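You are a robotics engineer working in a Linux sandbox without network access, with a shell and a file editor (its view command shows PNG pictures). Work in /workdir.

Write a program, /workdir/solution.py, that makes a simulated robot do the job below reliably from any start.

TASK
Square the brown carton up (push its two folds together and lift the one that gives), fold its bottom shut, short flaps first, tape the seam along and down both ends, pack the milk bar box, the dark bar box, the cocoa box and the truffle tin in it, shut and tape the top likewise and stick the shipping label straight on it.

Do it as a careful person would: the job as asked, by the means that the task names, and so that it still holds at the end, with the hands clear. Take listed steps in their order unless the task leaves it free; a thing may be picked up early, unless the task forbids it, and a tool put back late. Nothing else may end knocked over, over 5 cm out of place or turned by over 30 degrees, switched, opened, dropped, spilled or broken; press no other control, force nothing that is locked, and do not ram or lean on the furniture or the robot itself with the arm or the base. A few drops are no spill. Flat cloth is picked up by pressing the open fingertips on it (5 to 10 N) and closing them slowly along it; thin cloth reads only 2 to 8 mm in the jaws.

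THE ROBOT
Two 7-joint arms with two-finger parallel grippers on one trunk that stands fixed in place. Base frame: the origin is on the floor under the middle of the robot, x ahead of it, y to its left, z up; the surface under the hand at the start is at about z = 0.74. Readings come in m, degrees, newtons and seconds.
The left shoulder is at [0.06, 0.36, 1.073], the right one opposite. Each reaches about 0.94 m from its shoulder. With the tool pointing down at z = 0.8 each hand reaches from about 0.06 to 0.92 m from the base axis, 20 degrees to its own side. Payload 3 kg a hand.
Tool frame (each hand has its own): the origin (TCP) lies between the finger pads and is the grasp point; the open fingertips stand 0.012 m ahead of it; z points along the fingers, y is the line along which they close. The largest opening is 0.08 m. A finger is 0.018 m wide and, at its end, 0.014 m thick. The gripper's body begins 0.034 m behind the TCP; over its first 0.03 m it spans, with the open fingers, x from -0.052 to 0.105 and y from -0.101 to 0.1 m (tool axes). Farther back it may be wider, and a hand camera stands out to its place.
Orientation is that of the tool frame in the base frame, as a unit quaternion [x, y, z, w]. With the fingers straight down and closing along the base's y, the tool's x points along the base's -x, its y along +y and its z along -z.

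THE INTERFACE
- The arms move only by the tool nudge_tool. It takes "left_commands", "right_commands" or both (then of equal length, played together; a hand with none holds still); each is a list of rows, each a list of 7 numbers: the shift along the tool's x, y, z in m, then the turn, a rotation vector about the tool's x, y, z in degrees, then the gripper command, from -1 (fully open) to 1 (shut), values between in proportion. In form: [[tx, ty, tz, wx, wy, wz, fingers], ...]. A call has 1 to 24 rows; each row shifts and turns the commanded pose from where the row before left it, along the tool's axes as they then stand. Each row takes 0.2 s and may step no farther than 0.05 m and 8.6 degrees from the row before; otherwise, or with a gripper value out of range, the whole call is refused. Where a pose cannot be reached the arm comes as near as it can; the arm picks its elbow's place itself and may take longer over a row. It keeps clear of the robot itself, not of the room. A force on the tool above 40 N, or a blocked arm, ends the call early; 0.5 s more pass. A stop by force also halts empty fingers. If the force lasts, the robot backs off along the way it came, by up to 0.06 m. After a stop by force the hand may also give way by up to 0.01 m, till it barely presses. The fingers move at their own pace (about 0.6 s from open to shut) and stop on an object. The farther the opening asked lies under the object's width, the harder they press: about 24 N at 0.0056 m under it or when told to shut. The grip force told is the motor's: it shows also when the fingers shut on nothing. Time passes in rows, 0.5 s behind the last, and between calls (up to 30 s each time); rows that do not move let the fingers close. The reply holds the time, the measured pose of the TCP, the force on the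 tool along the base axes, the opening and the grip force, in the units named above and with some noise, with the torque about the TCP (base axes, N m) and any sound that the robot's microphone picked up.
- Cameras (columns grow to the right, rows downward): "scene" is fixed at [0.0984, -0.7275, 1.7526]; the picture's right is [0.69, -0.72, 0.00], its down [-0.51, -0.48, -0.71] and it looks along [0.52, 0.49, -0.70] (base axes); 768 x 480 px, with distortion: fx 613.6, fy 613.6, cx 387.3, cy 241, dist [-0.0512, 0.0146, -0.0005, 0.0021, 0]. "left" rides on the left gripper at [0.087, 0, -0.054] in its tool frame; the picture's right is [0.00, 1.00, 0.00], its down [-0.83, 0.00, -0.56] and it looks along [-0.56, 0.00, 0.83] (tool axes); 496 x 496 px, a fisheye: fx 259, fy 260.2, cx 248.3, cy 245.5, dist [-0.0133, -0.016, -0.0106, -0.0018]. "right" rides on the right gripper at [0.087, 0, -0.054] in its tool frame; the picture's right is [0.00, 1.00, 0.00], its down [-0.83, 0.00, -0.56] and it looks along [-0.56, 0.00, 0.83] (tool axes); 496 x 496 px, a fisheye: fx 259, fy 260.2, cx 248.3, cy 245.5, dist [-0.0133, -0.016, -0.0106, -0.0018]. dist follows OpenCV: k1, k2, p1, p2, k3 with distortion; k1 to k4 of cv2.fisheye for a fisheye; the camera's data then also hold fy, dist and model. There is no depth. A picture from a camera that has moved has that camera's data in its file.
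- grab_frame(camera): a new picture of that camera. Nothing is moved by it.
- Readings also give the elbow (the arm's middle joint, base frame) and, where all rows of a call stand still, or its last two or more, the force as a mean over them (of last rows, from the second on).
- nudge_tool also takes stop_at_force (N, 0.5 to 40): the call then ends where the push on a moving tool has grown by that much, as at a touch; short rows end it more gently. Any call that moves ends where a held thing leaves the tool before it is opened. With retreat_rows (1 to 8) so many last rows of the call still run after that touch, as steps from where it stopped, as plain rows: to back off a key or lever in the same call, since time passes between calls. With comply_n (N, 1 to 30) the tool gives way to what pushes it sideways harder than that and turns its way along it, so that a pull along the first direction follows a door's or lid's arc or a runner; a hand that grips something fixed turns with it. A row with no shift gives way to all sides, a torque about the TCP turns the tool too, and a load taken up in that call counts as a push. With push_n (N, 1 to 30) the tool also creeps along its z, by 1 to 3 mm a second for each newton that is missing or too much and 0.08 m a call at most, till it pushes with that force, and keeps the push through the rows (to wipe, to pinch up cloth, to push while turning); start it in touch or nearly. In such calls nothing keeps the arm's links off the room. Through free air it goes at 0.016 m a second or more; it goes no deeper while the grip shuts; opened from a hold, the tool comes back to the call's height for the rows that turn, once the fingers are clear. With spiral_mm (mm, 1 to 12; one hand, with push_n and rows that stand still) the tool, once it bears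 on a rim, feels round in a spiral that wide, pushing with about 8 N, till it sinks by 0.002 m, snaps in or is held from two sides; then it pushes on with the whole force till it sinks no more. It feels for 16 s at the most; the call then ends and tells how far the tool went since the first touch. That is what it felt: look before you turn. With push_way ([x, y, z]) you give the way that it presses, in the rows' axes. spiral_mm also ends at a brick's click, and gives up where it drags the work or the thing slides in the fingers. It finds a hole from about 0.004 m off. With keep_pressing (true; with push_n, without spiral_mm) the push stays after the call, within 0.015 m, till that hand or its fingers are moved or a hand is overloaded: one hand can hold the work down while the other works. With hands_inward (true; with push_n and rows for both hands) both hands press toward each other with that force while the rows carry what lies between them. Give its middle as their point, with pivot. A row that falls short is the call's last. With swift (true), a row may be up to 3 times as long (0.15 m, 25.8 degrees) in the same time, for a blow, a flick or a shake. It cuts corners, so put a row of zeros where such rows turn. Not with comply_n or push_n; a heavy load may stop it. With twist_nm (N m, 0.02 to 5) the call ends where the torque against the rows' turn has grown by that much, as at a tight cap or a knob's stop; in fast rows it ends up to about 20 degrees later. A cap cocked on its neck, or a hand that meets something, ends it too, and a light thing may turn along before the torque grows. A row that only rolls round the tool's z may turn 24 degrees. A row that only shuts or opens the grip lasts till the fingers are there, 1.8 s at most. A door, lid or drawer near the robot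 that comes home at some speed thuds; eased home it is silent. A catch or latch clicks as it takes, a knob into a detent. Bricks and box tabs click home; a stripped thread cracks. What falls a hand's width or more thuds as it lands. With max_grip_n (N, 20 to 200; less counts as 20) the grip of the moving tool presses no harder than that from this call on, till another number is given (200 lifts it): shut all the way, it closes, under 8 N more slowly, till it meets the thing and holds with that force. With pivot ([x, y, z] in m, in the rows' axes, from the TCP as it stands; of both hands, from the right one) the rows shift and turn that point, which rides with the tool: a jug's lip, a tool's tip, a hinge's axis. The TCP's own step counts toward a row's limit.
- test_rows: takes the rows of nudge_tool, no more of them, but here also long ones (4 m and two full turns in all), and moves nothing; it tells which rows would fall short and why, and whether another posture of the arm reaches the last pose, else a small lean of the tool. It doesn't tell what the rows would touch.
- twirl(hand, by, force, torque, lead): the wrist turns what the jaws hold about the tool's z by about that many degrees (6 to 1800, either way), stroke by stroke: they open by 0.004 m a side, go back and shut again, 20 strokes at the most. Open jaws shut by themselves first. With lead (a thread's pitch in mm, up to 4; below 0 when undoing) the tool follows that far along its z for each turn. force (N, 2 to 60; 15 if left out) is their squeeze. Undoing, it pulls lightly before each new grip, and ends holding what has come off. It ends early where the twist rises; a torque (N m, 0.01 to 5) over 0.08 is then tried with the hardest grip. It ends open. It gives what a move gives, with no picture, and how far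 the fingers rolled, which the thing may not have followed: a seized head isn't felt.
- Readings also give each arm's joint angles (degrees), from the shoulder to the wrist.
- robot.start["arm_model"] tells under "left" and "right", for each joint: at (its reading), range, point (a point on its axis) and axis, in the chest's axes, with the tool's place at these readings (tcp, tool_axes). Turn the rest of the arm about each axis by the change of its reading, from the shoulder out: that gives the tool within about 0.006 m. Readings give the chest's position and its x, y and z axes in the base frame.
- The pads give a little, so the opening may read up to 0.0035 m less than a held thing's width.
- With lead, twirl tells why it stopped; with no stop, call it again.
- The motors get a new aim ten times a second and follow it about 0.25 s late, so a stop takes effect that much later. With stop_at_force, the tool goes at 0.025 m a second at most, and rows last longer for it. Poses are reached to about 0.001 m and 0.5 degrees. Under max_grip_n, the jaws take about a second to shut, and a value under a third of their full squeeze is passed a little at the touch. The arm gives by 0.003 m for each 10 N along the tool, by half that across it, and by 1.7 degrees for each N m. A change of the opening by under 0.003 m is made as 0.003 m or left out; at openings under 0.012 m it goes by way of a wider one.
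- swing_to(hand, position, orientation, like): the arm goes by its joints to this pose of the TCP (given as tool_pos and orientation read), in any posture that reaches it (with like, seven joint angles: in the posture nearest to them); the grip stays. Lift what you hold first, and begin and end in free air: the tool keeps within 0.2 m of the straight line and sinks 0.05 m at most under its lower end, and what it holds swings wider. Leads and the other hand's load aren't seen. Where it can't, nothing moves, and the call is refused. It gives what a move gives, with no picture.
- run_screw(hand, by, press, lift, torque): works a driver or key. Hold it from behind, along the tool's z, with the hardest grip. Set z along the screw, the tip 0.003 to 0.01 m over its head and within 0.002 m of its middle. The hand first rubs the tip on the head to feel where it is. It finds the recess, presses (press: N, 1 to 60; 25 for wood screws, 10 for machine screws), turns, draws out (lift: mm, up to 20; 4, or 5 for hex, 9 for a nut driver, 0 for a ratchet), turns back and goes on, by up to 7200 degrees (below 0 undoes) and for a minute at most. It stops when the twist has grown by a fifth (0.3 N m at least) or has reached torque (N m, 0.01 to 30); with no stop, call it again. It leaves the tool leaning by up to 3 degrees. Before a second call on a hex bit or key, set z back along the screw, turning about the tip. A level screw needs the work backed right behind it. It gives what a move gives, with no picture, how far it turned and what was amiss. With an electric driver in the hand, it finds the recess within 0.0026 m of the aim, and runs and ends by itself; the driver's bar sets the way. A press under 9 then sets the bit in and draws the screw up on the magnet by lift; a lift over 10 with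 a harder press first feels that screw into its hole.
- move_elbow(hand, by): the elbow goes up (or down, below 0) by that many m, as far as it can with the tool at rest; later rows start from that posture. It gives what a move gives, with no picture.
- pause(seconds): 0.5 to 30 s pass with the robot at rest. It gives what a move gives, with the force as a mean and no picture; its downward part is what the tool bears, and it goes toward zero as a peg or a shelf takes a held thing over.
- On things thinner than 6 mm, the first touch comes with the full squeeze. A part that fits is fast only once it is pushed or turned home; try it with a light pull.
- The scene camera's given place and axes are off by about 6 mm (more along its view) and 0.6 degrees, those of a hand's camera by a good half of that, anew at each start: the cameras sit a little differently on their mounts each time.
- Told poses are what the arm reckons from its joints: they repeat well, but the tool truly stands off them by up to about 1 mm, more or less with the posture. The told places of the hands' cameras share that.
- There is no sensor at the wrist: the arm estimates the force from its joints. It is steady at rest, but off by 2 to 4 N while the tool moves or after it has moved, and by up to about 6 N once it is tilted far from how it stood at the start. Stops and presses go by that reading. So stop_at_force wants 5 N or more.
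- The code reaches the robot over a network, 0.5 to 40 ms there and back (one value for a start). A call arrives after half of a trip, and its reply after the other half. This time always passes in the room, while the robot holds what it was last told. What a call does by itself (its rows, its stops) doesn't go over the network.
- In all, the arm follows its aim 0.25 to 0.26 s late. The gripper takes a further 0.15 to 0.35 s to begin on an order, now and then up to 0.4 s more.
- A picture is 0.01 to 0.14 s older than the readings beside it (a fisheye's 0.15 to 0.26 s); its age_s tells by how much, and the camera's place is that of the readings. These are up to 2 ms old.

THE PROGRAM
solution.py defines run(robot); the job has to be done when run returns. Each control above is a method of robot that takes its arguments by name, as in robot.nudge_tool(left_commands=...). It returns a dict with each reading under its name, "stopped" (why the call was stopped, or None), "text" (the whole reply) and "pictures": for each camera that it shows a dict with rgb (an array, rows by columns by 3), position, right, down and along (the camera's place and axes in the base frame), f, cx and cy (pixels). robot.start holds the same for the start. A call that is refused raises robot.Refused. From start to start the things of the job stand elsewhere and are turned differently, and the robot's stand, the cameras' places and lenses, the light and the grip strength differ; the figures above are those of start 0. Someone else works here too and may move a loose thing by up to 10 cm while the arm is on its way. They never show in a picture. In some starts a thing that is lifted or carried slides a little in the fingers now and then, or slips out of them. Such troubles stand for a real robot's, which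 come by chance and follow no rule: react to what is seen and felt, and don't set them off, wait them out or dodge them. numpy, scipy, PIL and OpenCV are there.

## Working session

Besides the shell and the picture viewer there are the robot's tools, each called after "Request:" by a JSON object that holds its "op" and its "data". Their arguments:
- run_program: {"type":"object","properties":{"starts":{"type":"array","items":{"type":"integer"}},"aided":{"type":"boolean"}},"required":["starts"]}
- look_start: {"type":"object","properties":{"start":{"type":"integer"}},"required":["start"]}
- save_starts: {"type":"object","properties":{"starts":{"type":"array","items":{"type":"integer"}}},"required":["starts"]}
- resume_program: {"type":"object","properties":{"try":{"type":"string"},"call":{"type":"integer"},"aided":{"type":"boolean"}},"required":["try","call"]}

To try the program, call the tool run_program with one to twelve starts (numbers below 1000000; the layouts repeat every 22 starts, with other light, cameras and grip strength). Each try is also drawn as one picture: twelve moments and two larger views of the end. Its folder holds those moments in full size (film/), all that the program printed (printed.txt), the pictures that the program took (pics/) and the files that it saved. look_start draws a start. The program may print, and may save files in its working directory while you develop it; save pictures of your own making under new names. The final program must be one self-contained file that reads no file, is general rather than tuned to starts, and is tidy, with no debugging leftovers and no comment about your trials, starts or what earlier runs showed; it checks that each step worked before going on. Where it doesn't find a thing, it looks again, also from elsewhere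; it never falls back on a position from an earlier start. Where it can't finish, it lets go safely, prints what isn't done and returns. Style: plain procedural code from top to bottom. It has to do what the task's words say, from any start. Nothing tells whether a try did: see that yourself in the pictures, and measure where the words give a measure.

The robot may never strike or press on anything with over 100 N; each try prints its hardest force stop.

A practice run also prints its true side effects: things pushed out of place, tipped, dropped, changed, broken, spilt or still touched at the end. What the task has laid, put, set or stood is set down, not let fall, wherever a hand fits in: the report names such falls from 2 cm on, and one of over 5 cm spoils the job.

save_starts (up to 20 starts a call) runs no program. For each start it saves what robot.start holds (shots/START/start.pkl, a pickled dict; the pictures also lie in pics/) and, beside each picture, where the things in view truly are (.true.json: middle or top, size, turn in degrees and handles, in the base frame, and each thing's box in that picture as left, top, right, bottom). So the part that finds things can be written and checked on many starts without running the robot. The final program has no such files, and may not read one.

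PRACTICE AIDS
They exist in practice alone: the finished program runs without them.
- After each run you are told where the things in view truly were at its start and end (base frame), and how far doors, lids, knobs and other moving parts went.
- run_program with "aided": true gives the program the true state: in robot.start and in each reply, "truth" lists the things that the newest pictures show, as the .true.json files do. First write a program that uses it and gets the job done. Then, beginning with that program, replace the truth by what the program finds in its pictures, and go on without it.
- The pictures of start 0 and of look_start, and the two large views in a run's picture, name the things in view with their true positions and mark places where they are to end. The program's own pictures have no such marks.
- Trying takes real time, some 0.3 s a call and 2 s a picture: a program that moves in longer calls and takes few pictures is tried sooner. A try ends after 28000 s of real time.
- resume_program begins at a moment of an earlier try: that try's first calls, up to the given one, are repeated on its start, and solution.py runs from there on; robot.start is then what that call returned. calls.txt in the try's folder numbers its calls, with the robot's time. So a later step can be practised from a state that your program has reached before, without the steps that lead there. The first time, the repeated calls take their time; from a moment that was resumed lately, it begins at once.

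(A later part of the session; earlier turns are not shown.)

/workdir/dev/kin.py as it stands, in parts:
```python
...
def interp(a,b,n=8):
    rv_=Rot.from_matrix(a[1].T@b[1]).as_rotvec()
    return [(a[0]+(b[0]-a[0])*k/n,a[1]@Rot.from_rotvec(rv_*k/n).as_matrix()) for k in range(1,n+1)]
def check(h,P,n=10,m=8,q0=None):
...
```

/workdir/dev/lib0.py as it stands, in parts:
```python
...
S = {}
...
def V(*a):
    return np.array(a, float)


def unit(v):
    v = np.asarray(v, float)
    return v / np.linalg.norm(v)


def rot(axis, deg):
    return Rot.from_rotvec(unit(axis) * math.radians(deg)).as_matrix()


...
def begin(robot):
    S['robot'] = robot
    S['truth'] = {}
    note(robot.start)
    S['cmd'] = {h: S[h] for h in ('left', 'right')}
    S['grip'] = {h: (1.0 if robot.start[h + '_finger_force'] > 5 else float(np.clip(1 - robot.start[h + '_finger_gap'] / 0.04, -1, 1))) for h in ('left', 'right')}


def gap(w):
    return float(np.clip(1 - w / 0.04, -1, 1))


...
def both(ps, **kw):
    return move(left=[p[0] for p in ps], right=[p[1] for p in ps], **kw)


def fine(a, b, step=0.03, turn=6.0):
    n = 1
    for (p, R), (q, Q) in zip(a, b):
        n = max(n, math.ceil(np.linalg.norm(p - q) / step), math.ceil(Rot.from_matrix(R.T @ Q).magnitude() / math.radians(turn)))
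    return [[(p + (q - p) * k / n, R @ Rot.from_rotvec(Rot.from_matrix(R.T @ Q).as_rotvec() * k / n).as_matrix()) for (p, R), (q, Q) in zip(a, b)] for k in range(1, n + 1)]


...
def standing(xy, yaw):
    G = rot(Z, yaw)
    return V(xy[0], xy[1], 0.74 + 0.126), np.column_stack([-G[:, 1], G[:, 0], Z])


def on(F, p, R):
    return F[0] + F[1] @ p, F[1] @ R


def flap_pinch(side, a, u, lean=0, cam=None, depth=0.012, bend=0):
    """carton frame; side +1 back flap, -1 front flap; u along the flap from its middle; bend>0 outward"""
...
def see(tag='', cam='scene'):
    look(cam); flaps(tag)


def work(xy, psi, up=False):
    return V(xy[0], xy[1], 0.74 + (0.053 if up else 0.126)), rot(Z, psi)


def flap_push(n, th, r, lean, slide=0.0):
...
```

```bash
cd /workdir; cat runs/021_start11/printed.txt; cat dev/e13.py dev/e15.py dev/e16.py dev/e11.py; cat dev/cam.py
```

```text
135 KB=-0 KW=46 FB=-0 LB=0 LT=-0 LW=134 RB=0 RT=1 RW=134 ([0.667, -0.3, 0.87], -45.0, 90) F [0, -3, 1] [-2, 4, -2] g 3.2 3.2
90 KB=-0 KW=90 FB=-0 FT=1 LB=0 LW=90 RB=0 RT=1 RW=90 ([0.615, -0.278, 0.87], -45.0, 90) F [-2, -1, 1] [-1, 2, -1] g 3.2 3.2
yaw KB=-0 KW=90 FB=-0 FT=1 LB=0 LW=90 RB=0 RT=1 RW=90 ([0.651, -0.276, 0.867], -10.0, 90) F [0, 0, 2] [0, -1, 0] g 3.2 3.2
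bend t=80 |l 0.614 -0.057 0.947 F[-4, 5, 8] g3.2 |r 0.716 -0.343 0.947 F[-5, 2, 8] g3.2
62 KB=-62 KT=-0 KW=90 FB=-62 FT=1 LB=0 LW=90 RB=0 RW=90 ([0.651, -0.276, 0.866], -10.0, 90) F [-4, 5, 8] [-5, 2, 8] g 3.2 3.2
30 KB=-31 KT=-0 KW=90 FB=-30 FT=1 LB=0 LW=90 RB=0 RW=90 ([0.651, -0.276, 0.866], -10.0, 90) F [-3, 2, 5] [-2, 1, 2] g 3.2 3.2
open KB=-29 KT=-0 KW=94 FB=-29 FT=1 LB=0 LW=86 RB=0 RW=86 ([0.651, -0.276, 0.866], -10.0, 90) F [-1, 1, 2] [-3, 1, -1] g 40.3 40.3
over t=85 |l 0.537 -0.154 1.029 F[-1, -1, 1] g50.2 |r 0.786 -0.258 1.028 F[-2, 2, 0] g50.2
    >> right hand out of reach, approached as far as the arm can: row 5 (row 5: the arm is stretched; short by 0.014 m and 3.0 degrees)
down t=86 |l 0.530 -0.168 0.998 F[0, -1, 1] g50.2 |r 0.788 -0.248 1.016 F[-2, 0, 0] g50.2
    >> right hand out of reach, approached as far as the arm can: row 2 (row 2: the arm is stretched; short by 0.016 m and 2.0 degrees)
 KB=-29 KW=94 FB=-29 LB=0 LT=-0 LW=86 RB=0 RT=1 RW=86 ([0.651, -0.276, 0.866], -10.0, 90) F [0, -1, 1] [-2, 0, 0] g 50.2 50.2
None t=87 |l 0.525 -0.176 0.982 F[0, -1, 0] g50.2 |r 0.788 -0.246 1.012 F[-2, 0, 1] g50.2
    >> right hand out of reach, approached as far as the arm can: row 1 (row 1: the arm is stretched; short by 0.041 m and 5.0 degrees)
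45 KB=-29 KW=94 FB=-29 LB=0 LT=-0 LW=86 RB=0 RT=1 RW=86 ([0.651, -0.276, 0.866], -10.0, 90) F [0, -1, 0] [-2, 0, 1] g 50.2 50.2
None t=90 |l 0.597 -0.193 0.950 F[-4, -1, 4] g50.2 |r 0.737 -0.212 0.966 F[4, 0, 5] g49.9
    >> stops so far: 1, the hardest at 42 N
    >> stopped in row 10 (right hand): the force on the tool passed its limit at 42 N (the readings are from after the stop); the commanded pose is now the measured one
90 KB=-38 KW=111 FB=-29 LB=22 LT=-0 LW=69 RB=61 RT=1 RW=69 ([0.688, -0.298, 0.866], 12.0, 90) F [-4, -1, 4] [4, 0, 5] g 50.2 49.9
None t=91 |l 0.596 -0.193 0.945 F[-4, 0, 6] g50.2 |r 0.737 -0.211 0.964 F[3, 0, 4] g50.2
    >> stops so far: 2, the hardest at 42 N
    >> stopped in row 2 (right hand): the force on the tool passed its limit at 40 N (the readings are from after the stop); the commanded pose is now the measured one
115 KB=-38 KW=110 FB=-29 LB=21 LT=-0 LW=70 RB=62 RT=1 RW=70 ([0.693, -0.296, 0.866], 12.0, 90) F [-4, 0, 6] [3, 0, 4] g 50.2 50.2
None t=92 |l 0.597 -0.189 0.933 F[-4, -1, 5] g50.2 |r 0.740 -0.212 0.952 F[2, -1, 4] g49.9
    >> stops so far: 3, the hardest at 52 N
    >> stopped in row 3 (right hand): the force on the tool passed its limit at 52 N (the readings are from after the stop); the commanded pose is now the measured one
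130 KB=-54 KW=103 FB=-29 LB=19 LT=-0 LW=77 RB=72 RT=1 RW=77 ([0.712, -0.291, 0.866], 13.0, 90) F [-4, -1, 5] [2, -1, 4] g 50.2 49.9
None t=93 |l 0.598 -0.187 0.931 F[-4, 0, 4] g50.6 |r 0.745 -0.211 0.946 F[0, -4, 5] g49.9
    >> stops so far: 4, the hardest at 55 N
    >> stopped in row 3 (right hand): the force on the tool passed its limit at 55 N (the readings are from after the stop); the commanded pose is now the measured one
back KB=-56 KW=100 FB=-29 LB=16 LT=-0 LW=80 RB=76 RT=1 RW=80 ([0.723, -0.288, 0.866], 13.0, 90) F [-4, 0, 4] [0, -4, 5] g 50.6 49.9
 KB=-56 KW=100 FB=-29 LB=16 LT=-0 LW=80 RB=76 RT=1 RW=80 ([0.723, -0.288, 0.866], 13.0, 90) F [-4, 0, 4] [0, -4, 5] g 50.6 49.9

def run(robot):
    begin(robot)
    c, yaw = V(0.661, -0.215, 0.74), 1
    def pop(a):
        d = np.interp(a, [8, 26], [0.0165, 0.002])
        (pl, RL), (pr, RR) = fold_poses(c, yaw, a, 0, off=-d + 0.0036 * 0, below=0.007)
        return [(pl - Z * 0.0007, RL), (pr, RR)]
    both([pop(2)], step=0.002, tag='sq')
    both([pop(a) for a in np.linspace(2, 26, 24)], tag='26'); brief()
    both([fold_poses(c, yaw, a, max(0, a - 47), off=-0.001) for a in np.linspace(26, 60, 12)], tag='60'); brief()
    both([fold_poses(c, yaw, a, max(0, a - 47), off=-0.001) for a in np.linspace(60, 96, 12)], tag='96'); brief()
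    c2, yaw2 = V(0.68, -0.22, 0.74), 30
    both([fold_poses(c + (c2 - c) * k + Z * 0.003, yaw + (yaw2 - yaw) * k, 96, 49, off=-0.001) for k in np.linspace(0, 1, 10)], tag='yaw'); brief()
    both([fold_poses(c2, yaw2, a, max(0, a - 49), off=-0.001) for a in np.linspace(96, 70, 10)], tag='70'); brief()
    both([fold_poses(c2, yaw2, a, max(0, a - 49)) for a in np.linspace(70, 45, 10)], tag='45'); brief()
    P = fold_poses(c2, yaw2, 40, 0, off=0.015)
    both([P], tag=None)
    both([[(p + Z * 0.15, R) for p, R in P]], tag=None); brief()
    robot.pause(seconds=10); brief()

def run(robot):
    begin(robot)
    a = 41
    F0 = lying(V(0.678, -0.221, 0.74), 30, a)
    u = -0.075 * math.cos(math.radians(a))
    g = flap_pinch(1, a, u, cam=-1)
    p, R = on(F0, *flap_pinch(1, a, u, cam=-1, bend=12))
    p = on(F0, *g)[0]
    move(left=[(V(0.6, 0.1, 1.0), S['left'][1])], tag=None)
    swing('right', p - R[:, 2] * 0.07 + Z * 0.06, R, like=[-37, 27, 18, 151, 129, 82, -93])
    move(right=[(p - R[:, 2] * 0.05, R, gap(0.05)), (p, R)], step=0.02, tag='in')
    grip('right', 1); see()
    C = V(0.67, -0.21)
    F1 = standing(C, 45)
    way = []
    for k in np.linspace(0, 1, 16)[1:]:
        K = rot(Z, 15 * k) @ rot(-F0[1][:, 0], 90 * k) @ F0[1]
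        o = F0[0] + (F1[0] - F0[0]) * k
        th = math.radians(90 * k)
        o[2] = 0.74 + 0.127 * math.sin(th) + (0.075 * math.sin(math.radians(a)) + 0.004) * math.cos(th) + 0.012
        way.append(on((o, K), *g))
    move(right=way, tag='up'); see()
    move(right=[on(F1, *g)], step=0.003, tag='down'); see()
    grip('right', gap(0.03))
    p, R = S['cmd']['right']
    move(right=[(p + Z * 0.06, R)], tag=None); see('', 'right'); see()
    for n in S['fresh']:
        if n.startswith('brown'): print(n, {k: v for k, v in S['truth'][n].items() if k in ('pivot', 'centre')})

def run(robot):
    begin(robot)
    F = standing(V(0.670, -0.2245), 45)
    two = lambda a, F=F, **k: [on(F, *flap_pinch(1, a, -0.075, lean=22, **k)), on(F, *flap_pinch(-1, a, 0.075, lean=22, **k))]
    (pl, RL), (pr, RR) = two(50.3)
    move(right=[(pr + Z * 0.07, S['right'][1])], tag=None)
    swing('right', pr - RR[:, 2] * 0.06, RR, like=[0, 20, 0, 100, 0, 50, -120])
    move(left=[(pl - RL[:, 2] * 0.06, RL, gap(0.03))], tag='over')
    both([[(pl, RL), (pr, RR)]], step=0.02, tag='in')
    S['grip'] = {'left': 1, 'right': 1}
    both([two(50.3)] * 5, tag='grip'); see()
    G = (F[0] + Z * 0.004, F[1])
    a0 = 50.3
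    for a1 in (100, 130, 145, 155, 165):
        both([two(a, G) for a in np.linspace(a0, a1, max(4, int((a1 - a0) / 3)))], tag=None); see(a1)
        a0 = a1
    robot.pause(seconds=10)
    both([two(a, G) for a in np.linspace(a0, 88, 22)] + [two(88)], tag=None); see(88)
    S['grip'] = {'left': gap(0.06), 'right': gap(0.06)}
    both([two(88)] * 5, tag=None); see('open')

def run(robot):
    begin(robot)
    T = S['truth']['brown carton']
    c = V(*T['centre']); c[2] = 0.74
    yaw = T['yaw'] + 90
    c1, yaw1 = V(0.655, -0.215, 0.74), 0
    def press(c, yaw, z):
        G = rot(Z, yaw); return c - G[:, 1] * 0.075 + Z * (z + 0.012), G @ DOWN
    move(right=[press(c, yaw, 0.05), press(c, yaw, 0.02)], tag=None)
    move(right=[press(c, yaw, 0.0)], stop_at_force=6, tag='touch')
    z = S['right'][0][2] - 0.752 - 0.003
    move(right=[press(c, yaw, z)], tag='press')
    move(right=[press(c1, yaw1, z)], step=0.01, turn=2, tag='drag')
    move(right=[press(c1, yaw1, 0.06)], tag=None)
    look('scene'); angles()
    T = S['truth']['brown carton']
    c = V(*T['centre']); c[2] = 0.74
    yaw = T['yaw'] + 90
    up = lambda ps, z: [(p + Z * z, R) for p, R in ps]
    P = fold_poses(c, yaw, 0, 0, off=0.011)
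    both([up(P, 0.08), up(P, 0.008)], tag=None)
    low = lambda ps: [(ps[0][0] - Z * 0.0007, ps[0][1]), (ps[1][0] + Z * 0.001, ps[1][1])]
    both([low(P), low(fold_poses(c, yaw, 0, 0))], step=0.003, tag='in')
    e2 = rot(Z, yaw) @ Y
    (pl, RL), (pr, RR) = low(fold_poses(c, yaw, 0, 0))
    for d in (0.005, 0.008):
        both([[(pl - e2 * d, RL), (pr + e2 * d, RR)]], step=0.002, tag='squeeze')
    for h in (0.012, 0.03, 0.052):
        both([[(pl - e2 * d, RL), (pr + e2 * d + Z * h, RR)]], step=0.002, tag='lift')
        look('scene'); angles()
    both([fold_poses(c, yaw, a, max(0, a - 47)) for a in np.linspace(24, 96, 25)], tag='96')
    look('scene'); angles()
    c2, yaw2 = V(0.68, -0.22, 0.74), 30
    both([fold_poses(c + (c2 - c) * k + Z * 0.004, yaw + (yaw2 - yaw) * k, 96, 49) for k in np.linspace(0, 1, 10)], tag='yaw')
    look('scene'); angles()
    both([fold_poses(c2, yaw2, a, max(0, a - 49)) for a in np.linspace(96, 70, 10)], tag='70')
    look('scene'); angles()
    both([fold_poses(c2, yaw2, a, max(0, a - 49)) for a in np.linspace(70, 45, 10)], tag='45')
    look('scene'); angles()
    P = fold_poses(c2, yaw2, 40, 0, off=0.015)
    both([P], tag=None)
    both([up(P, 0.15)], tag='up')
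    look('scene'); angles()
    robot.pause(seconds=10)
    look('scene'); angles()
import json, numpy as np, cv2
def load(f):
    c=json.load(open(f[:-4]+'.json'))
    for k in ('position','right','down','along','dist'): c[k]=np.array(c[k],float)
    c['rgb']=cv2.imread(f)[:,:,::-1].copy()
    return c
def project(c,P):
    d=np.asarray(P,float)-c['position']
    x,y,z=d@c['right'],d@c['down'],d@c['along']
    k=c['dist']
    if c['model']=='fisheye':
        r=np.hypot(x,y)+1e-12; t=np.arctan2(r,z); t2=t*t
        s=t*(1+t2*(k[0]+t2*(k[1]+t2*(k[2]+t2*k[3]))))/r
        u,v=x*s,y*s
        bad=t>1.25
    else:
        bad=z<0.02; z=np.maximum(z,0.02)
        a,b=x/z,y/z; r2=a*a+b*b; s=1+r2*(k[0]+r2*(k[1]+r2*k[4]))
        u=a*s+2*k[2]*a*b+k[3]*(r2+2*a*a); v=b*s+k[2]*(r2+2*b*b)+2*k[3]*a*b
        bad=bad|(r2>2)
    return np.stack([np.where(bad,-1e3,c['f']*u+c['cx']),np.where(bad,-1e3,c['fy']*v+c['cy'])],-1)
def ray(c,uv):
    uv=np.asarray(uv,float)
    u=(uv[...,0]-c['cx'])/c['f']; v=(uv[...,1]-c['cy'])/c['fy']; k=c['dist']
    if c['model']=='fisheye':
        r=np.hypot(u,v)+1e-12; t=r.copy()
        for _ in range(12):
            t2=t*t; t=np.minimum(r/(1+t2*(k[0]+t2*(k[1]+t2*(k[2]+t2*k[3])))),1.4)
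        x,y,z=np.sin(t)*u/r,np.sin(t)*v/r,np.cos(t)
    else:
        a,b=u.copy(),v.copy()
        for _ in range(10):
            r2=a*a+b*b; s=1+r2*(k[0]+r2*(k[1]+r2*k[4]))
            a,b=(u-2*k[2]*a*b-k[3]*(r2+2*a*a))/s,(v-k[2]*(r2+2*b*b)-2*k[3]*a*b)/s
        n=np.sqrt(a*a+b*b+1); x,y,z=a/n,b/n,1/n
    return x[...,None]*c['right']+y[...,None]*c['down']+z[...,None]*c['along']
def hit(c,uv,p0,n=(0,0,1)):
    d=ray(c,uv); n=np.array(n,float)
    t=((np.asarray(p0)-c['position'])@n)/(d@n)
    return c['position']+d*t[...,None]
def ortho(c,o,ax,ay,xr,yr,res,grid=0.0,gamma=1.0):
    xs=np.arange(xr[0],xr[1],res); ys=np.arange(yr[1],yr[0],-res)
    P=np.asarray(o)+xs[None,:,None]*np.asarray(ax)+ys[:,None,None]*np.asarray(ay)
    uv=project(c,P).astype(np.float32)
    im=cv2.remap(c['rgb'],uv[...,0],uv[...,1],cv2.INTER_CUBIC)[:,:,::-1].copy()
    im=(255*(im/255.)**gamma).astype(np.uint8)
    if grid:
        ov=im.copy()
        for x in np.arange(np.ceil(xr[0]/grid),xr[1]/grid)*grid:
            u=int(round((x-xr[0])/res)); cv2.line(ov,(u,0),(u,im.shape[0]),(255,255,0),1)
            cv2.putText(im,'%d'%round(x*1000),(u+1,12),cv2.FONT_HERSHEY_SIMPLEX,0.4,(0,255,255),1);cv2.putText(ov,'%d'%round(x*1000),(u+1,12),cv2.FONT_HERSHEY_SIMPLEX,0.4,(0,255,255),1)
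        for y in np.arange(np.ceil(yr[0]/grid),yr[1]/grid)*grid:
            v=int(round((yr[1]-y)/res)); cv2.line(ov,(0,v),(im.shape[1],v),(255,255,0),1)
            cv2.putText(im,'%d'%round(y*1000),(1,v-2),cv2.FONT_HERSHEY_SIMPLEX,0.4,(0,255,255),1);cv2.putText(ov,'%d'%round(y*1000),(1,v-2),cv2.FONT_HERSHEY_SIMPLEX,0.4,(0,255,255),1)
        im=cv2.addWeighted(im,0.7,ov,0.3,0)
    return im
def tri(cs,uvs):
    A=np.zeros((3,3));b=np.zeros(3)
    for c,uv in zip(cs,uvs):
        d=ray(c,np.array(uv,float)); Q=np.eye(3)-np.outer(d,d); A+=Q; b+=Q@c['position']
    return np.linalg.solve(A,b)
```

View /workdir/runs/021_start11/film.png

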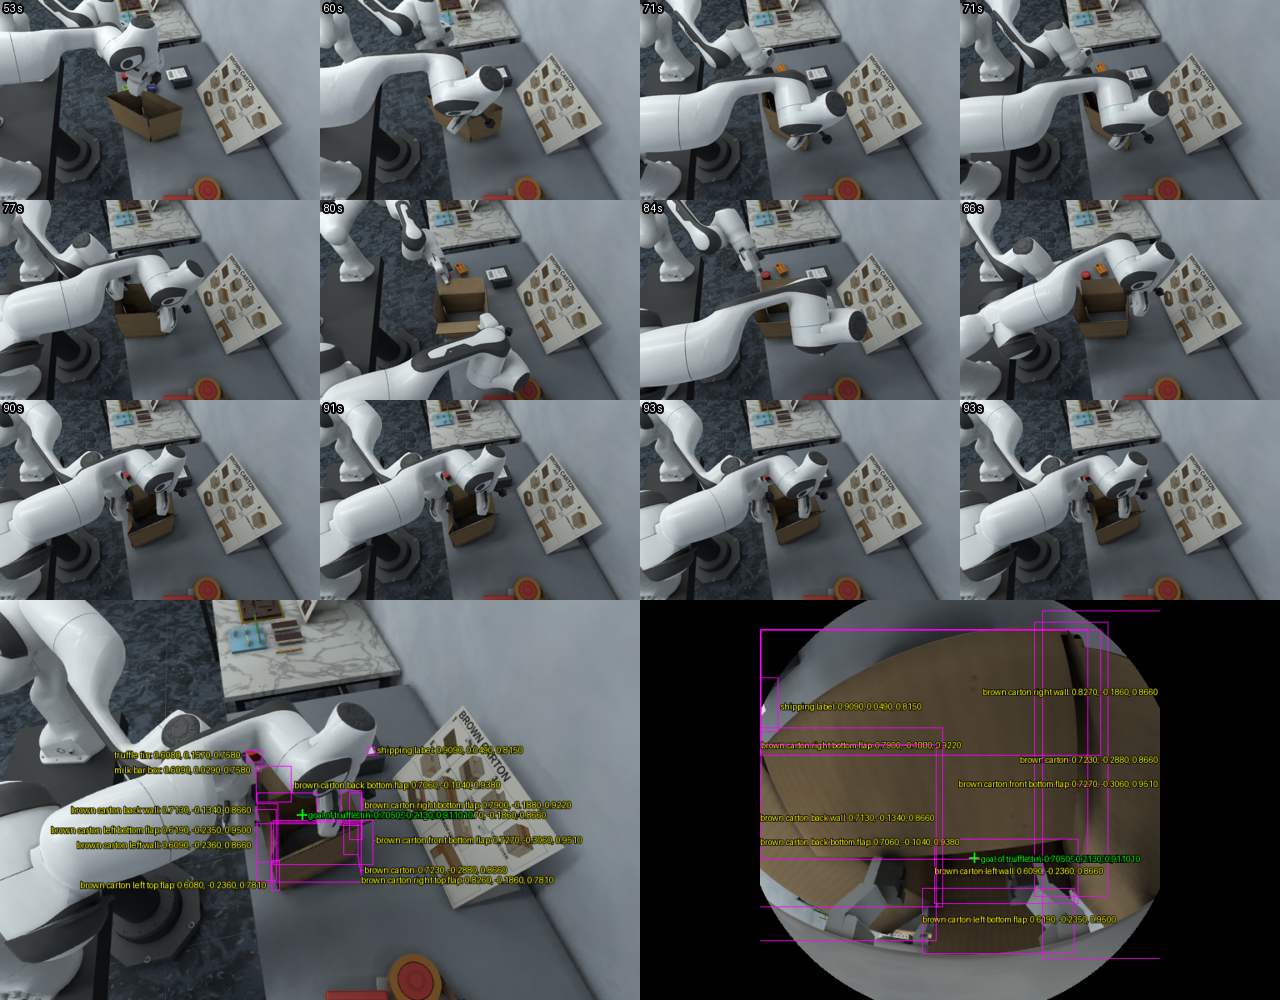

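```bash
cd /workdir; ls pics | head -50; cat shots/11/pics/000_scene.true.json | head -c 6000
```

```text
m.png
m_scene.png
{"time_s": 0.0, "things": [{"name": "brown carton", "centre": [0.724, -0.2, 0.742], "size": [0.22, 0.101, 0.004], "yaw": -84.0, "tilt": 0, "foot_top_z": [0.74, 0.743]}, {"name": "milk bar box", "centre": [0.609, 0.029, 0.758], "size": [0.09, 0.052, 0.036], "yaw": 110.0, "tilt": 0, "foot_top_z": [0.74, 0.776], "box": [295, 199, 328, 240]}, {"name": "brown carton inside", "top": [0.679, -0.204, 0.818], "size": [0.208, 0.138], "yaw": -84.0}, {"name": "dark bar box", "centre": [0.73, 0.03, 0.758], "size": [0.09, 0.052, 0.036], "yaw": 166.0, "tilt": 0, "foot_top_z": [0.74, 0.776], "box": [337, 198, 375, 222]}, {"name": "cocoa box", "centre": [0.711, 0.191, 0.758], "size": [0.09, 0.052, 0.036], "yaw": 106.0, "tilt": 0, "foot_top_z": [0.74, 0.776], "box": [322, 149, 354, 185]}, {"name": "truffle tin", "centre": [0.608, 0.157, 0.758], "size": [0.057, 0.057, 0.037], "yaw": -12.0, "tilt": 0, "foot_top_z": [0.74, 0.777], "box": [291, 170, 314, 195]}, {"name": "shipping label", "centre": [0.909, 0.049, 0.815], "size": [0.076, 0.114, 0.0], "yaw": -90.0, "tilt": 0, "foot_top_z": [0.814, 0.816], "box": [398, 162, 449, 193]}, {"name": "brown carton back bottom flap", "centre": [0.65, -0.358, 0.751], "handles": [[0.624, -0.396, 0.751]], "moves": "turns", "axis": [0.1, -1.0, 0.0], "pivot": [0.688, -0.354, 0.751], "now": 0.0, "shut_open": [90.0, 0.0], "box": [325, 313, 392, 422]}, {"name": "brown carton back wall", "centre": [0.739, -0.349, 0.751], "moves": "turns", "axis": [-1.0, -0.1, 0.0], "pivot": [0.749, -0.458, 0.749], "now": 178.0, "shut_open": [90.0, 0.0], "box": [358, 298, 441, 410]}, {"name": "brown carton front bottom flap", "centre": [0.635, -0.208, 0.742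], "handles": [[0.602, -0.176, 0.742]], "moves": "turns", "axis": [-0.1, 1.0, 0.0], "pivot": [0.673, -0.205, 0.742], "now": 0.0, "shut_open": [90.0, 0.0], "box": [323, 311, 358, 323]}, {"name": "brown carton left bottom flap", "centre": [0.636, -0.173, 0.748], "handles": [[0.609, -0.2, 0.749]], "moves": "turns", "axis": [0.1, -0.99, 0.03], "pivot": [0.674, -0.169, 0.748], "now": 0.0, "shut_open": [90.0, 0.0], "box": [318, 259, 359, 322]}, {"name": "brown carton left wall", "centre": [0.72, -0.165, 0.748], "moves": "turns", "axis": [-1.0, -0.1, 0.0], "pivot": [0.728, -0.239, 0.749], "now": 2.0, "shut_open": [90.0, 0.0], "box": [341, 247, 400, 311]}, {"name": "brown carton back top flap", "centre": [0.827, -0.34, 0.751], "handles": [[0.857, -0.337, 0.751]], "moves": "turns", "axis": [-0.1, 1.0, 0.0], "pivot": [0.789, -0.344, 0.751], "now": 0.0, "shut_open": [90.0, 0.0], "box": [402, 289, 475, 391]}, {"name": "brown carton front top flap", "centre": [0.812, -0.191, 0.742], "handles": [[0.842, -0.188, 0.742]], "moves": "turns", "axis": [0.1, -1.0, 0.0], "pivot": [0.774, -0.195, 0.742], "now": 0.0, "shut_open": [90.0, 0.0], "box": [401, 240, 432, 299]}, {"name": "brown carton left top flap", "centre": [0.805, -0.156, 0.748], "handles": [[0.834, -0.153, 0.748]], "moves": "turns", "axis": [-0.1, 0.99, -0.03], "pivot": [0.767, -0.16, 0.748], "now": 0.0, "shut_open": [90.0, 0.0], "box": [379, 239, 431, 298]}, {"name": "red tape gun", "centre": [0.819, -0.595, 0.769], "size": [0.307, 0.125, 0.058], "yaw": -14.0, "tilt": 0, "foot_top_z": [0.74, 0.798], "handles": [[0.725, -0.59, 0.769]], "box": [390, 423, 572, 492]}]}
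```

View /workdir/start0/pics/000_scene.png

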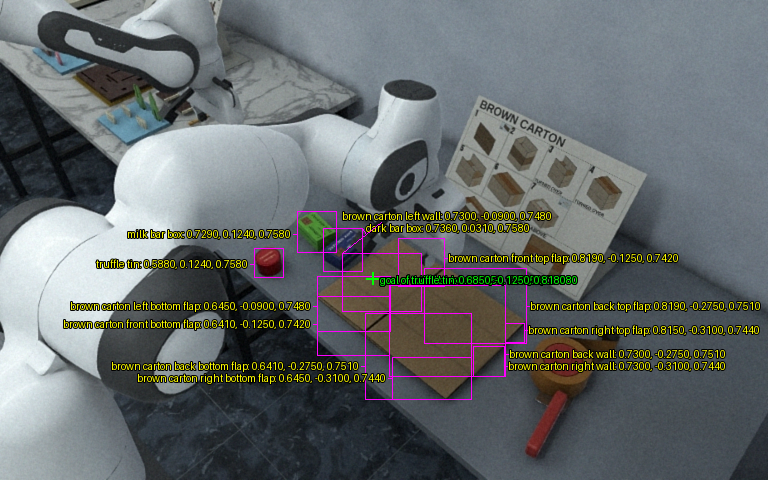

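```bash
cd /workdir/dev; cat > k3.py <<'E'
from lib0 import *
import kin
for xy,psi in (((0.655,-0.205),-20),((0.65,-0.2),-25)):
  for up in (False,True):
    F=work(xy,psi,up)
    rr = lambda t: np.interp(t, [30, 130], [0.062, 0.045])
    U=lambda P,z:(P[0]+Z*z,P[1])
    for h,n,lean in (('left',-X,20),('right',X,0)):
        P=[U(on(F,*flap_push(n,-15,0.062,lean)),0.04)]+[on(F,*flap_push(n,t,rr(t),lean)) for t in (-15,45,90,135)]
        print(xy,psi,up,h,'short',kin.check(h,P,m=3))
    for h,n,lean,sl in (('left',Y,20,0.02),('right',-Y,20,-0.02)):
        P=[U(on(F,*flap_push(n,-45,0.062,lean,sl)),0.04)]+[on(F,*flap_push(n,t,0.055,lean,sl)) for t in (-45,0,45,90)]
        print(xy,psi,up,h,'long',kin.check(h,P,m=3))
E
python3 k3.py
```

```text
(0.655, -0.205) -20 False left short w0.000 m60 j5 [38, 20, 13, 104, -22, 40, 44] [49, 39, -3, 93, -14, 31, 38]
(0.655, -0.205) -20 False right short w0.000 m58 j7 [-2, 38, 14, 71, -9, 72, -147] [-17, 38, 33, 96, -25, 53, -134]
(0.655, -0.205) -20 False left long w0.000 m48 j2 [37, 41, -10, 71, 29, 68, -91] [39, 51, -1, 63, 23, 61, -82]
(0.655, -0.205) -20 False right long w0.000 m41 j2 [14, -1, -15, 132, 27, 45, -89] [20, 14, -8, 125, 34, 35, -86]
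(0.655, -0.205) -20 True left short w0.000 m52 j5 [28, 28, 23, 106, -36, 35, 54] [48, 47, -2, 91, -18, 25, 42]
(0.655, -0.205) -20 True right short w0.000 m55 j7 [5, 41, 5, 76, -4, 63, -150] [-12, 44, 26, 96, -25, 46, -134]
(0.655, -0.205) -20 True left long w0.000 m42 j2 [32, 45, -1, 75, 24, 59, -92] [37, 57, 4, 64, 19, 54, -82]
(0.655, -0.205) -20 True right long w0.000 m40 j3 [32, 9, -32, 134, 39, 38, -100] [31, 24, -18, 124, 50, 32, -98]
(0.65, -0.2) -25 False left short w0.000 m62 j5 [34, 18, 15, 108, -20, 37, 37] [45, 37, 1, 96, -16, 29, 33]
(0.65, -0.2) -25 False right short w0.000 m61 j7 [-1, 36, 12, 75, -8, 70, -143] [-14, 36, 29, 98, -22, 51, -131]
(0.65, -0.2) -25 False left long w0.000 m48 j2 [36, 44, -10, 66, 28, 72, -95] [38, 51, 0, 63, 22, 63, -86]
(0.65, -0.2) -25 False right long w0.000 m36 j3 [17, -4, -16, 136, 26, 41, -83] [22, 13, -9, 128, 35, 32, -80]
(0.65, -0.2) -25 True left short w0.000 m54 j5 [31, 25, 17, 110, -29, 30, 44] [46, 45, -1, 95, -17, 22, 35]
(0.65, -0.2) -25 True right short w0.000 m57 j6 [6, 39, 3, 80, -2, 61, -146] [-9, 42, 23, 98, -22, 44, -131]
(0.65, -0.2) -25 True left long w0.000 m42 j2 [30, 47, -1, 70, 23, 63, -96] [36, 57, 5, 64, 19, 56, -87]
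(0.65, -0.2) -25 True right long w0.000 m36 j4 [37, 6, -35, 138, 39, 34, -94] [35, 23, -21, 125, 53, 29, -95]
```

```bash
cd /workdir/dev; cat > e18.py <<'E'

def run(robot):
    begin(robot)
    two = lambda a, F, **k: [on(F, *flap_pinch(1, a, -0.075, lean=22, **k)), on(F, *flap_pinch(-1, a, 0.075, lean=22, **k))]
    F = standing(V(0.670, -0.2245), 45); G = (F[0] + Z * 0.004, F[1])
    S['cmd']['left'], S['cmd']['right'] = two(130, G)
    both([two(133, G), two(135, G)] + [two(135, G)] * 10, tag=None)
    both([two(a, G) for a in np.linspace(135, 90, 12)], tag=None)
    F1 = standing(V(0.655, -0.205), 70)
    both([two(90, (G[0] + (F1[0] - F[0]) * k, rot(Z, 25 * k) @ G[1])) for k in np.linspace(0, 1, 8)] + [two(90, F1)], tag=None)
    F = F1
    both([two(90, F, bend=b) for b in np.linspace(0, 62, 12)], tag='bend')
    both([two(90, F, bend=b) for b in np.linspace(62, 30, 6)], tag=None)
    S['grip'] = {'left': gap(0.04), 'right': gap(0.04)}
    P = two(90, F, bend=30)
    both([P] * 5 + [[(p - R[:, 2] * 0.06, R) for p, R in P]], tag=None); see('open')
    S['grip'] = {'left': gap(0.05), 'right': gap(0.05)}
    short = lambda th, r: [on(F, *flap_push(-X, th, r, 20)), on(F, *flap_push(X, th, r, 0))]
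    up = lambda ps, z: [(p + Z * z, R) for p, R in ps]
    both(fine([S['cmd']['left'], S['cmd']['right']], up(short(-15, 0.062), 0.04)), tag='over')
    both([short(-15, 0.062)], step=0.02, tag='down'); see()
    t0 = -15
    rr = lambda t: np.interp(t, [30, 130], [0.062, 0.045])
    for t1 in (45, 90, 115, 135):
        r = both([short(t, rr(t)) for t in np.linspace(t0, t1, int((t1 - t0) / 5) + 1)], tag=None); see(t1)
        if r['stopped']: return
        t0 = t1
    both([short(t, 0.045) for t in np.linspace(135, 60, 8)] + [up(short(60, 0.045), 0.07)], tag=None); see('back'); see('', 'right')
E
cat lib0.py e18.py > ../solution.py
```

```text
(no output)
```

Request:
{"op": "resume_program", "data": {"try": "020_start11", "call": 47, "aided": true}}

```text
start 11: the program ran to its end; ended at 102 s after 21 calls; force stops 0; side effects: none; picture: runs/022_start11/film.png
truly, at the start (base frame, m): brown carton middle [0.724, -0.2, 0.742], turned -84.0 degrees; milk bar box middle [0.609, 0.029, 0.758], turned 110.0 degrees; brown carton inside top [0.679, -0.204, 0.818], turned -84.0 degrees; dark bar box middle [0.73, 0.03, 0.758], turned 166.0 degrees; cocoa box middle [0.711, 0.191, 0.758], turned 106.0 degrees; truffle tin middle [0.608, 0.157, 0.758], turned -12.0 degrees; shipping label middle [0.909, 0.049, 0.815], turned -90.0 degrees; brown carton back bottom flap middle [0.65, -0.358, 0.751], turned to 0.0 degrees (shut 90.0, open 0.0); brown carton back wall middle [0.739, -0.349, 0.751], turned to 178.0 degrees (shut 90.0, open 0.0); brown carton front bottom flap middle [0.635, -0.208, 0.742], turned to 0.0 degrees (shut 90.0, open 0.0); brown carton left bottom flap middle [0.636, -0.173, 0.748], turned to 0.0 degrees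 (shut 90.0, open 0.0); brown carton left wall middle [0.72, -0.165, 0.748], turned to 2.0 degrees (shut 90.0, open 0.0); brown carton back top flap middle [0.827, -0.34, 0.751], turned to 0.0 degrees (shut 90.0, open 0.0); brown carton front top flap middle [0.812, -0.191, 0.742], turned to 0.0 degrees (shut 90.0, open 0.0); brown carton left top flap middle [0.805, -0.156, 0.748], turned to 0.0 degrees (shut 90.0, open 0.0); red tape gun middle [0.819, -0.595, 0.769], turned -14.0 degrees
truly, at the end (base frame, m): brown carton middle [0.628, -0.278, 0.866], turned -20.0 degrees; milk bar box middle [0.609, 0.029, 0.758], turned 110.0 degrees; brown carton inside top [0.654, -0.205, 0.911], turned -20.0 degrees; dark bar box middle [0.73, 0.03, 0.758], turned 166.0 degrees; cocoa box middle [0.711, 0.191, 0.758], turned 106.0 degrees; shipping label middle [0.909, 0.049, 0.815], turned -90.0 degrees; brown carton left bottom flap middle [0.582, -0.18, 0.93], turned to 63.9 degrees (shut 90.0, open 0.0); brown carton right bottom flap middle [0.728, -0.231, 0.928], turned to 67.7 degrees (shut 90.0, open 0.0); brown carton back bottom flap middle [0.689, -0.116, 0.95], turned to -29.2 degrees (shut 90.0, open 0.0); brown carton front bottom flap middle [0.622, -0.295, 0.951], turned to -29.0 degrees (shut 90.0, open 0.0); brown carton left wall middle [0.55, -0.168, 0.866], turned to 88.8 degrees (shut 90.0, open 0.0); brown carton right wall middle [0.761, -0.243, 0.866], turned to 88.8 degrees (shut 90.0, open 0.0); brown carton back wall middle [0.682, -0.134, 0.866], turned to 91.2 degrees (shut 90.0, open 0.0); brown carton left top flap middle [0.55, -0.168, 0.782], turned to -0.3 degrees (shut 90.0, open 0.0); brown carton right top flap middle [0.76, -0.243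, 0.782], turned to 0.9 degrees (shut 90.0, open 0.0); brown carton back top flap middle [0.682, -0.134, 0.778], turned to 1.0 degrees (shut 90.0, open 0.0)
truly, parts that move: brown carton back bottom flap turns from 90 (shut) to 0 (open) degrees: 0 at the start, -61.8 to 0 on the way, -29.2 at the end; brown carton back wall turns from 90 (shut) to 0 (open) degrees: 178 at the start, 46 to 178 on the way, 91.2 at the end; brown carton front bottom flap turns from 90 (shut) to 0 (open) degrees: 0 at the start, -61.4 to 0 on the way, -29 at the end; brown carton left bottom flap turns from 90 (shut) to 0 (open) degrees: 0 at the start, 0 to 124.4 on the way, 63.9 at the end; brown carton left wall turns from 90 (shut) to 0 (open) degrees: 2 at the start, 2 to 134 on the way, 88.8 at the end; brown carton back top flap turns from 90 (shut) to 0 (open) degrees: 0 at the start, -0.2 to 1.2 on the way, 1 at the end; brown carton front top flap turns from 90 (shut) to 0 (open) degrees: 0 at the start, 0 to 1.2 on the way, 0.7 at the end; brown carton left top flap turns from 90 (shut) to 0 (open) degrees: 0 at the start, -0.3 to 0 on the way, -0.3 at the end
bend t=82 |l 0.630 -0.055 0.947 F[-4, 5, 6] g3.2 |r 0.681 -0.355 0.947 F[-3, 1, 4] g3.2
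open KB=-29 KT=0 KW=92 FB=-29 FT=1 LB=0 LW=88 RB=0 RT=1 RW=88 ([0.628, -0.277, 0.866], -20.0, 90) F [-2, 3, 3] [-2, 2, 0] g 40.3 40.3
over t=88 |l 0.522 -0.155 1.021 F[0, -1, 1] g50.2 |r 0.789 -0.254 1.022 F[0, 0, 0] g50.2
down t=89 |l 0.521 -0.155 0.981 F[0, -1, 1] g50.2 |r 0.789 -0.254 0.983 F[-1, 0, 2] g50.2
 KB=-29 KW=92 FB=-29 LB=0 LT=-0 LW=88 RB=0 RT=1 RW=88 ([0.628, -0.277, 0.866], -20.0, 90) F [0, -1, 1] [-1, 0, 2] g 50.2 50.2
45 KB=-29 KT=1 KW=92 FB=-29 LB=44 LT=-0 LW=88 RB=44 RT=1 RW=88 ([0.628, -0.281, 0.866], -18.0, 90) F [-3, 0, 4] [4, 0, 1] g 50.2 50.2
90 KB=-32 KT=1 KW=92 FB=-29 LB=84 LT=-0 LW=88 RB=90 RT=1 RW=88 ([0.628, -0.28, 0.866], -17.0, 90) F [2, -2, 7] [-2, 0, 4] g 50.2 50.2
115 KB=-42 KT=1 KW=92 FB=-33 LB=106 LT=-0 LW=88 RB=112 RT=1 RW=88 ([0.628, -0.279, 0.866], -18.0, 90) F [5, -4, 9] [-5, 2, 4] g 50.2 50.2
135 KB=-52 KT=1 KW=92 FB=-42 LB=124 LT=-0 LW=88 RB=131 RT=1 RW=88 ([0.628, -0.279, 0.866], -18.0, 90) F [4, -4, 12] [-5, 4, 7] g 50.2 50.2
back KB=-29 KT=1 KW=91 FB=-29 LB=64 LT=-0 LW=89 RB=68 RT=1 RW=89 ([0.628, -0.278, 0.866], -20.0, 90) F [0, -1, 1] [2, -2, 1] g 50.2 50.2
 KB=-29 KT=1 KW=91 FB=-29 LB=64 LT=-0 LW=89 RB=68 RT=1 RW=89 ([0.628, -0.278, 0.866], -20.0, 90) F [0, -1, 1] [2, -2, 1] g 50.2 50.2
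```

```bash
cd /workdir/dev; tail -3 ../runs/022_start11/calls.txt; cat > e19.py <<'E'

def run(robot):
    begin(robot)
    F = work(V(0.655, -0.205), -20)
    S['grip'] = {'left': gap(0.06), 'right': gap(0.06)}
    long = lambda th, r: [on(F, *flap_push(Y, th, r, 20)), on(F, *flap_push(-Y, th, r, 20))]
    up = lambda ps, z: [(p + Z * z, R) for p, R in ps]
    both([up([S['cmd']['left'], S['cmd']['right']], 0.02)], tag=None)
    mid = [on(F, *flap_push(unit(V(-1, 1, 0)), -45, 0.062, 20)), on(F, *flap_push(unit(V(1, -1, 0)), -45, 0.062, 10))]
    both(fine([S['cmd']['left'], S['cmd']['right']], up(mid, 0.07)) + fine(up(mid, 0.07), up(long(-45, 0.062), 0.06)), tag='over')
    both([long(-45, 0.062)], step=0.02, tag='down'); see()
    t0 = -45
    rr = lambda t: np.interp(t, [0, 90], [0.062, 0.045])
    for t1 in (0, 15, 30, 45, 70, 90):
        r = both([long(t, rr(t)) for t in np.linspace(t0, t1, int((t1 - t0) / 5) + 1)], tag=None); see(t1)
        if r['stopped']: return
        t0 = t1
    see('', 'right')
    robot.pause(seconds=5)
    both([long(t, 0.05) for t in np.linspace(90, 20, 8)] + [up(long(20, 0.05), 0.07)], tag=None); see('back'); see('', 'right')
E
cat lib0.py e19.py > ../solution.py
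```

```text
66 102.1 s nudge_tool
67 102.1 s grab_frame
68 102.1 s grab_frame
```

Request:
{"op": "resume_program", "data": {"try": "022_start11", "call": 68, "aided": true}}

```text
start 11: the program ran to its end; ended at 115 s after 10 calls; force stops 1, the hardest at 45 N; side effects: pk carton back bottom is still touched; pk carton front bottom is still touched; picture: runs/023_start11/film.png
truly, at the start (base frame, m): brown carton middle [0.724, -0.2, 0.742], turned -84.0 degrees; milk bar box middle [0.609, 0.029, 0.758], turned 110.0 degrees; brown carton inside top [0.679, -0.204, 0.818], turned -84.0 degrees; dark bar box middle [0.73, 0.03, 0.758], turned 166.0 degrees; cocoa box middle [0.711, 0.191, 0.758], turned 106.0 degrees; truffle tin middle [0.608, 0.157, 0.758], turned -12.0 degrees; shipping label middle [0.909, 0.049, 0.815], turned -90.0 degrees; brown carton back bottom flap middle [0.65, -0.358, 0.751], turned to 0.0 degrees (shut 90.0, open 0.0); brown carton back wall middle [0.739, -0.349, 0.751], turned to 178.0 degrees (shut 90.0, open 0.0); brown carton front bottom flap middle [0.635, -0.208, 0.742], turned to 0.0 degrees (shut 90.0, open 0.0); brown carton left bottom flap middle [0.636, -0.173, 0.748], turned to 0.0 degrees (shut 90.0, open 0.0); brown carton left wall middle [0.72, -0.165, 0.748], turned to 2.0 degrees (shut 90.0, open 0.0); brown carton back top flap middle [0.827, -0.34, 0.751], turned to 0.0 degrees (shut 90.0, open 0.0); brown carton front top flap middle [0.812, -0.191, 0.742], turned to 0.0 degrees (shut 90.0, open 0.0); brown carton left top flap middle [0.805, -0.156, 0.748], turned to 0.0 degrees (shut 90.0, open 0.0); red tape gun middle [0.819, -0.595, 0.769], turned -14.0 degrees
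truly, at the end (base frame, m): brown carton middle [0.646, -0.277, 0.922], turned -20.0 degrees; milk bar box middle [0.609, 0.029, 0.758], turned 110.0 degrees; brown carton inside top [0.675, -0.207, 0.968], turned -20.0 degrees; dark bar box middle [0.73, 0.03, 0.758], turned 166.0 degrees; cocoa box middle [0.711, 0.191, 0.758], turned 106.0 degrees; truffle tin middle [0.608, 0.157, 0.758], turned -12.0 degrees; shipping label middle [0.909, 0.049, 0.815], turned -90.0 degrees; brown carton front bottom flap middle [0.649, -0.286, 1.01], turned to -8.2 degrees (shut 90.0, open 0.0); brown carton back bottom flap middle [0.721, -0.137, 1.012], turned to -9.8 degrees (shut 90.0, open 0.0); brown carton back wall middle [0.714, -0.14, 0.924], turned to 96.2 degrees (shut 90.0, open 0.0); brown carton left bottom flap middle [0.609, -0.187, 0.991], turned to 63.5 degrees (shut 90.0, open 0.0); brown carton right bottom flap middle [0.756, -0.234, 0.979], turned to 67.2 degrees (shut 90.0, open 0.0); brown carton left wall middle [0.575, -0.17, 0.93], turned to 83.8 degrees (shut 90.0, open 0.0); brown carton front top flap middle [0.641, -0.274, 0.833], turned to -0.2 degrees (shut 90.0, open 0.0); brown carton back top flap middle [0.709, -0.137, 0.835], turned to 1.0 degrees (shut 90.0, open 0.0); brown carton right wall middle [0.785, -0.247, 0.916], turned to 83.8 degrees (shut 90.0, open 0.0)
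truly, parts that move: brown carton back bottom flap turns from 90 (shut) to 0 (open) degrees: 0 at the start, -61.8 to 0 on the way, -9.8 at the end; brown carton back wall turns from 90 (shut) to 0 (open) degrees: 178 at the start, 46 to 178 on the way, 96.2 at the end; brown carton front bottom flap turns from 90 (shut) to 0 (open) degrees: 0 at the start, -61.4 to 0 on the way, -8.2 at the end; brown carton left bottom flap turns from 90 (shut) to 0 (open) degrees: 0 at the start, 0 to 124.4 on the way, 63.5 at the end; brown carton left wall turns from 90 (shut) to 0 (open) degrees: 2 at the start, 2 to 134 on the way, 83.8 at the end; brown carton back top flap turns from 90 (shut) to 0 (open) degrees: 0 at the start, -0.2 to 1.2 on the way, 1 at the end; brown carton front top flap turns from 90 (shut) to 0 (open) degrees: 0 at the start, -0.2 to 1.2 on the way, -0.2 at the end; brown carton left top flap turns from 90 (shut) to 0 (open) degrees: 0 at the start, -0.3 to 0 on the way, -0.3 at the end
over t=108 |l 0.703 -0.074 1.024 F[-2, 2, 0] g60.2 |r 0.608 -0.334 1.022 F[1, 0, 0] g60.2
down t=110 |l 0.703 -0.075 0.964 F[-2, 1, 0] g60.2 |r 0.608 -0.335 0.963 F[0, 0, 0] g60.2
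 KB=-29 KT=1 KW=91 FB=-29 FT=-0 LB=64 LW=89 RB=68 RW=89 ([0.628, -0.278, 0.866], -20.0, 90) F [-2, 1, 0] [0, 0, 0] g 60.2 60.2
0 KB=-6 KT=1 KW=95 FB=-12 FT=-0 LB=64 LW=85 RB=67 RW=85 ([0.645, -0.284, 0.92], -20.0, 92) F [2, 7, 1] [-3, -8, 1] g 60.2 60.2
15 KB=-9 KT=1 KW=96 FB=-7 FT=-0 LB=64 LW=84 RB=67 RW=84 ([0.64, -0.275, 0.926], -20.0, 89) F [8, 35, 0] [-12, -34, 0] g 60.2 60.2
None t=115 |l 0.693 -0.117 0.988 F[-1, 4, -1] g60.2 |r 0.630 -0.288 0.986 F[0, -4, -1] g60.2
    >> stops so far: 1, the hardest at 45 N
    >> stopped in row 3 (left hand): the force on the tool passed its limit at 45 N (the readings are from after the stop); the commanded pose is now the measured one
30 KB=-10 KT=1 KW=96 FB=-8 FT=-0 LB=64 LW=84 RB=67 RW=84 ([0.646, -0.277, 0.922], -20.0, 89) F [-1, 4, -1] [0, -4, -1] g 60.2 60.2
```

```bash
cd /workdir/dev; cat >> lib0.py <<'E'


def push_pose(n, th, lean, r0=0.056, r1=0.045, slide=0.0):
    """finger side against the outer face of the flap whose outward normal is n, th = fold angle"""
    n = np.asarray(n, float)
    hinge = n * 0.112 + Z * 0.047 if abs(n[0]) > 0.5 else n * 0.0767 + Z * 0.051
    r = float(np.interp(th, [45, 120], [r0, r1]))
    t, l = math.radians(th), math.radians(lean)
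    d, m = -math.sin(t) * n + math.cos(t) * Z, math.cos(t) * n + math.sin(t) * Z
    z, x = -math.cos(l) * Z - math.sin(l) * n, math.cos(l) * n - math.sin(l) * Z
    tip = hinge + r * d + m * (0.0018 + 0.009 * abs(x @ m))
    if th < 0:
        tip = hinge + r * Z + n * (0.0108 - 0.075 * math.sin(t)) - Z * 0.1 * (1 - math.cos(t)) * 0
    return tip - z * 0.012 + np.cross(Z, n) * slide, np.column_stack([x, np.cross(z, x), z])
E
cat > e19.py <<'E'

def run(robot):
    begin(robot)
    F = work(V(0.655, -0.205), -20)
    S['grip'] = {'left': gap(0.06), 'right': gap(0.06)}
    ln = lambda t: np.interp(t, [10, 70], [0, 22])
    long = lambda th: [on(F, *push_pose(Y, th, ln(th), r0=0.052, r1=0.04)), on(F, *push_pose(-Y, th, ln(th), r0=0.052, r1=0.04))]
    up = lambda ps, z: [(p + Z * z, R) for p, R in ps]
    both([up([S['cmd']['left'], S['cmd']['right']], 0.02)], tag=None)
    mid = [on(F, *flap_push(unit(V(-1, 1, 0)), -45, 0.062, 20)), on(F, *flap_push(unit(V(1, -1, 0)), -45, 0.062, 10))]
    both(fine([S['cmd']['left'], S['cmd']['right']], up(mid, 0.07)) + fine(up(mid, 0.07), up(long(-45), 0.035)), tag='over')
    both([long(-45)], step=0.02, tag='down'); see()
    t0 = -45
    for t1 in (0, 15, 30, 45, 70, 90):
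        r = both([long(t) for t in np.linspace(t0, t1, int((t1 - t0) / 5) + 1)], tag=None); see(t1)
        if r['stopped']: return
        t0 = t1
    see('', 'right')
    robot.pause(seconds=5)
    both([long(t) for t in np.linspace(90, 20, 8)] + [up(long(20), 0.05)], tag=None); see('back'); see('', 'right')
E
cat lib0.py e19.py > ../solution.py
```

```text
(no output)
```

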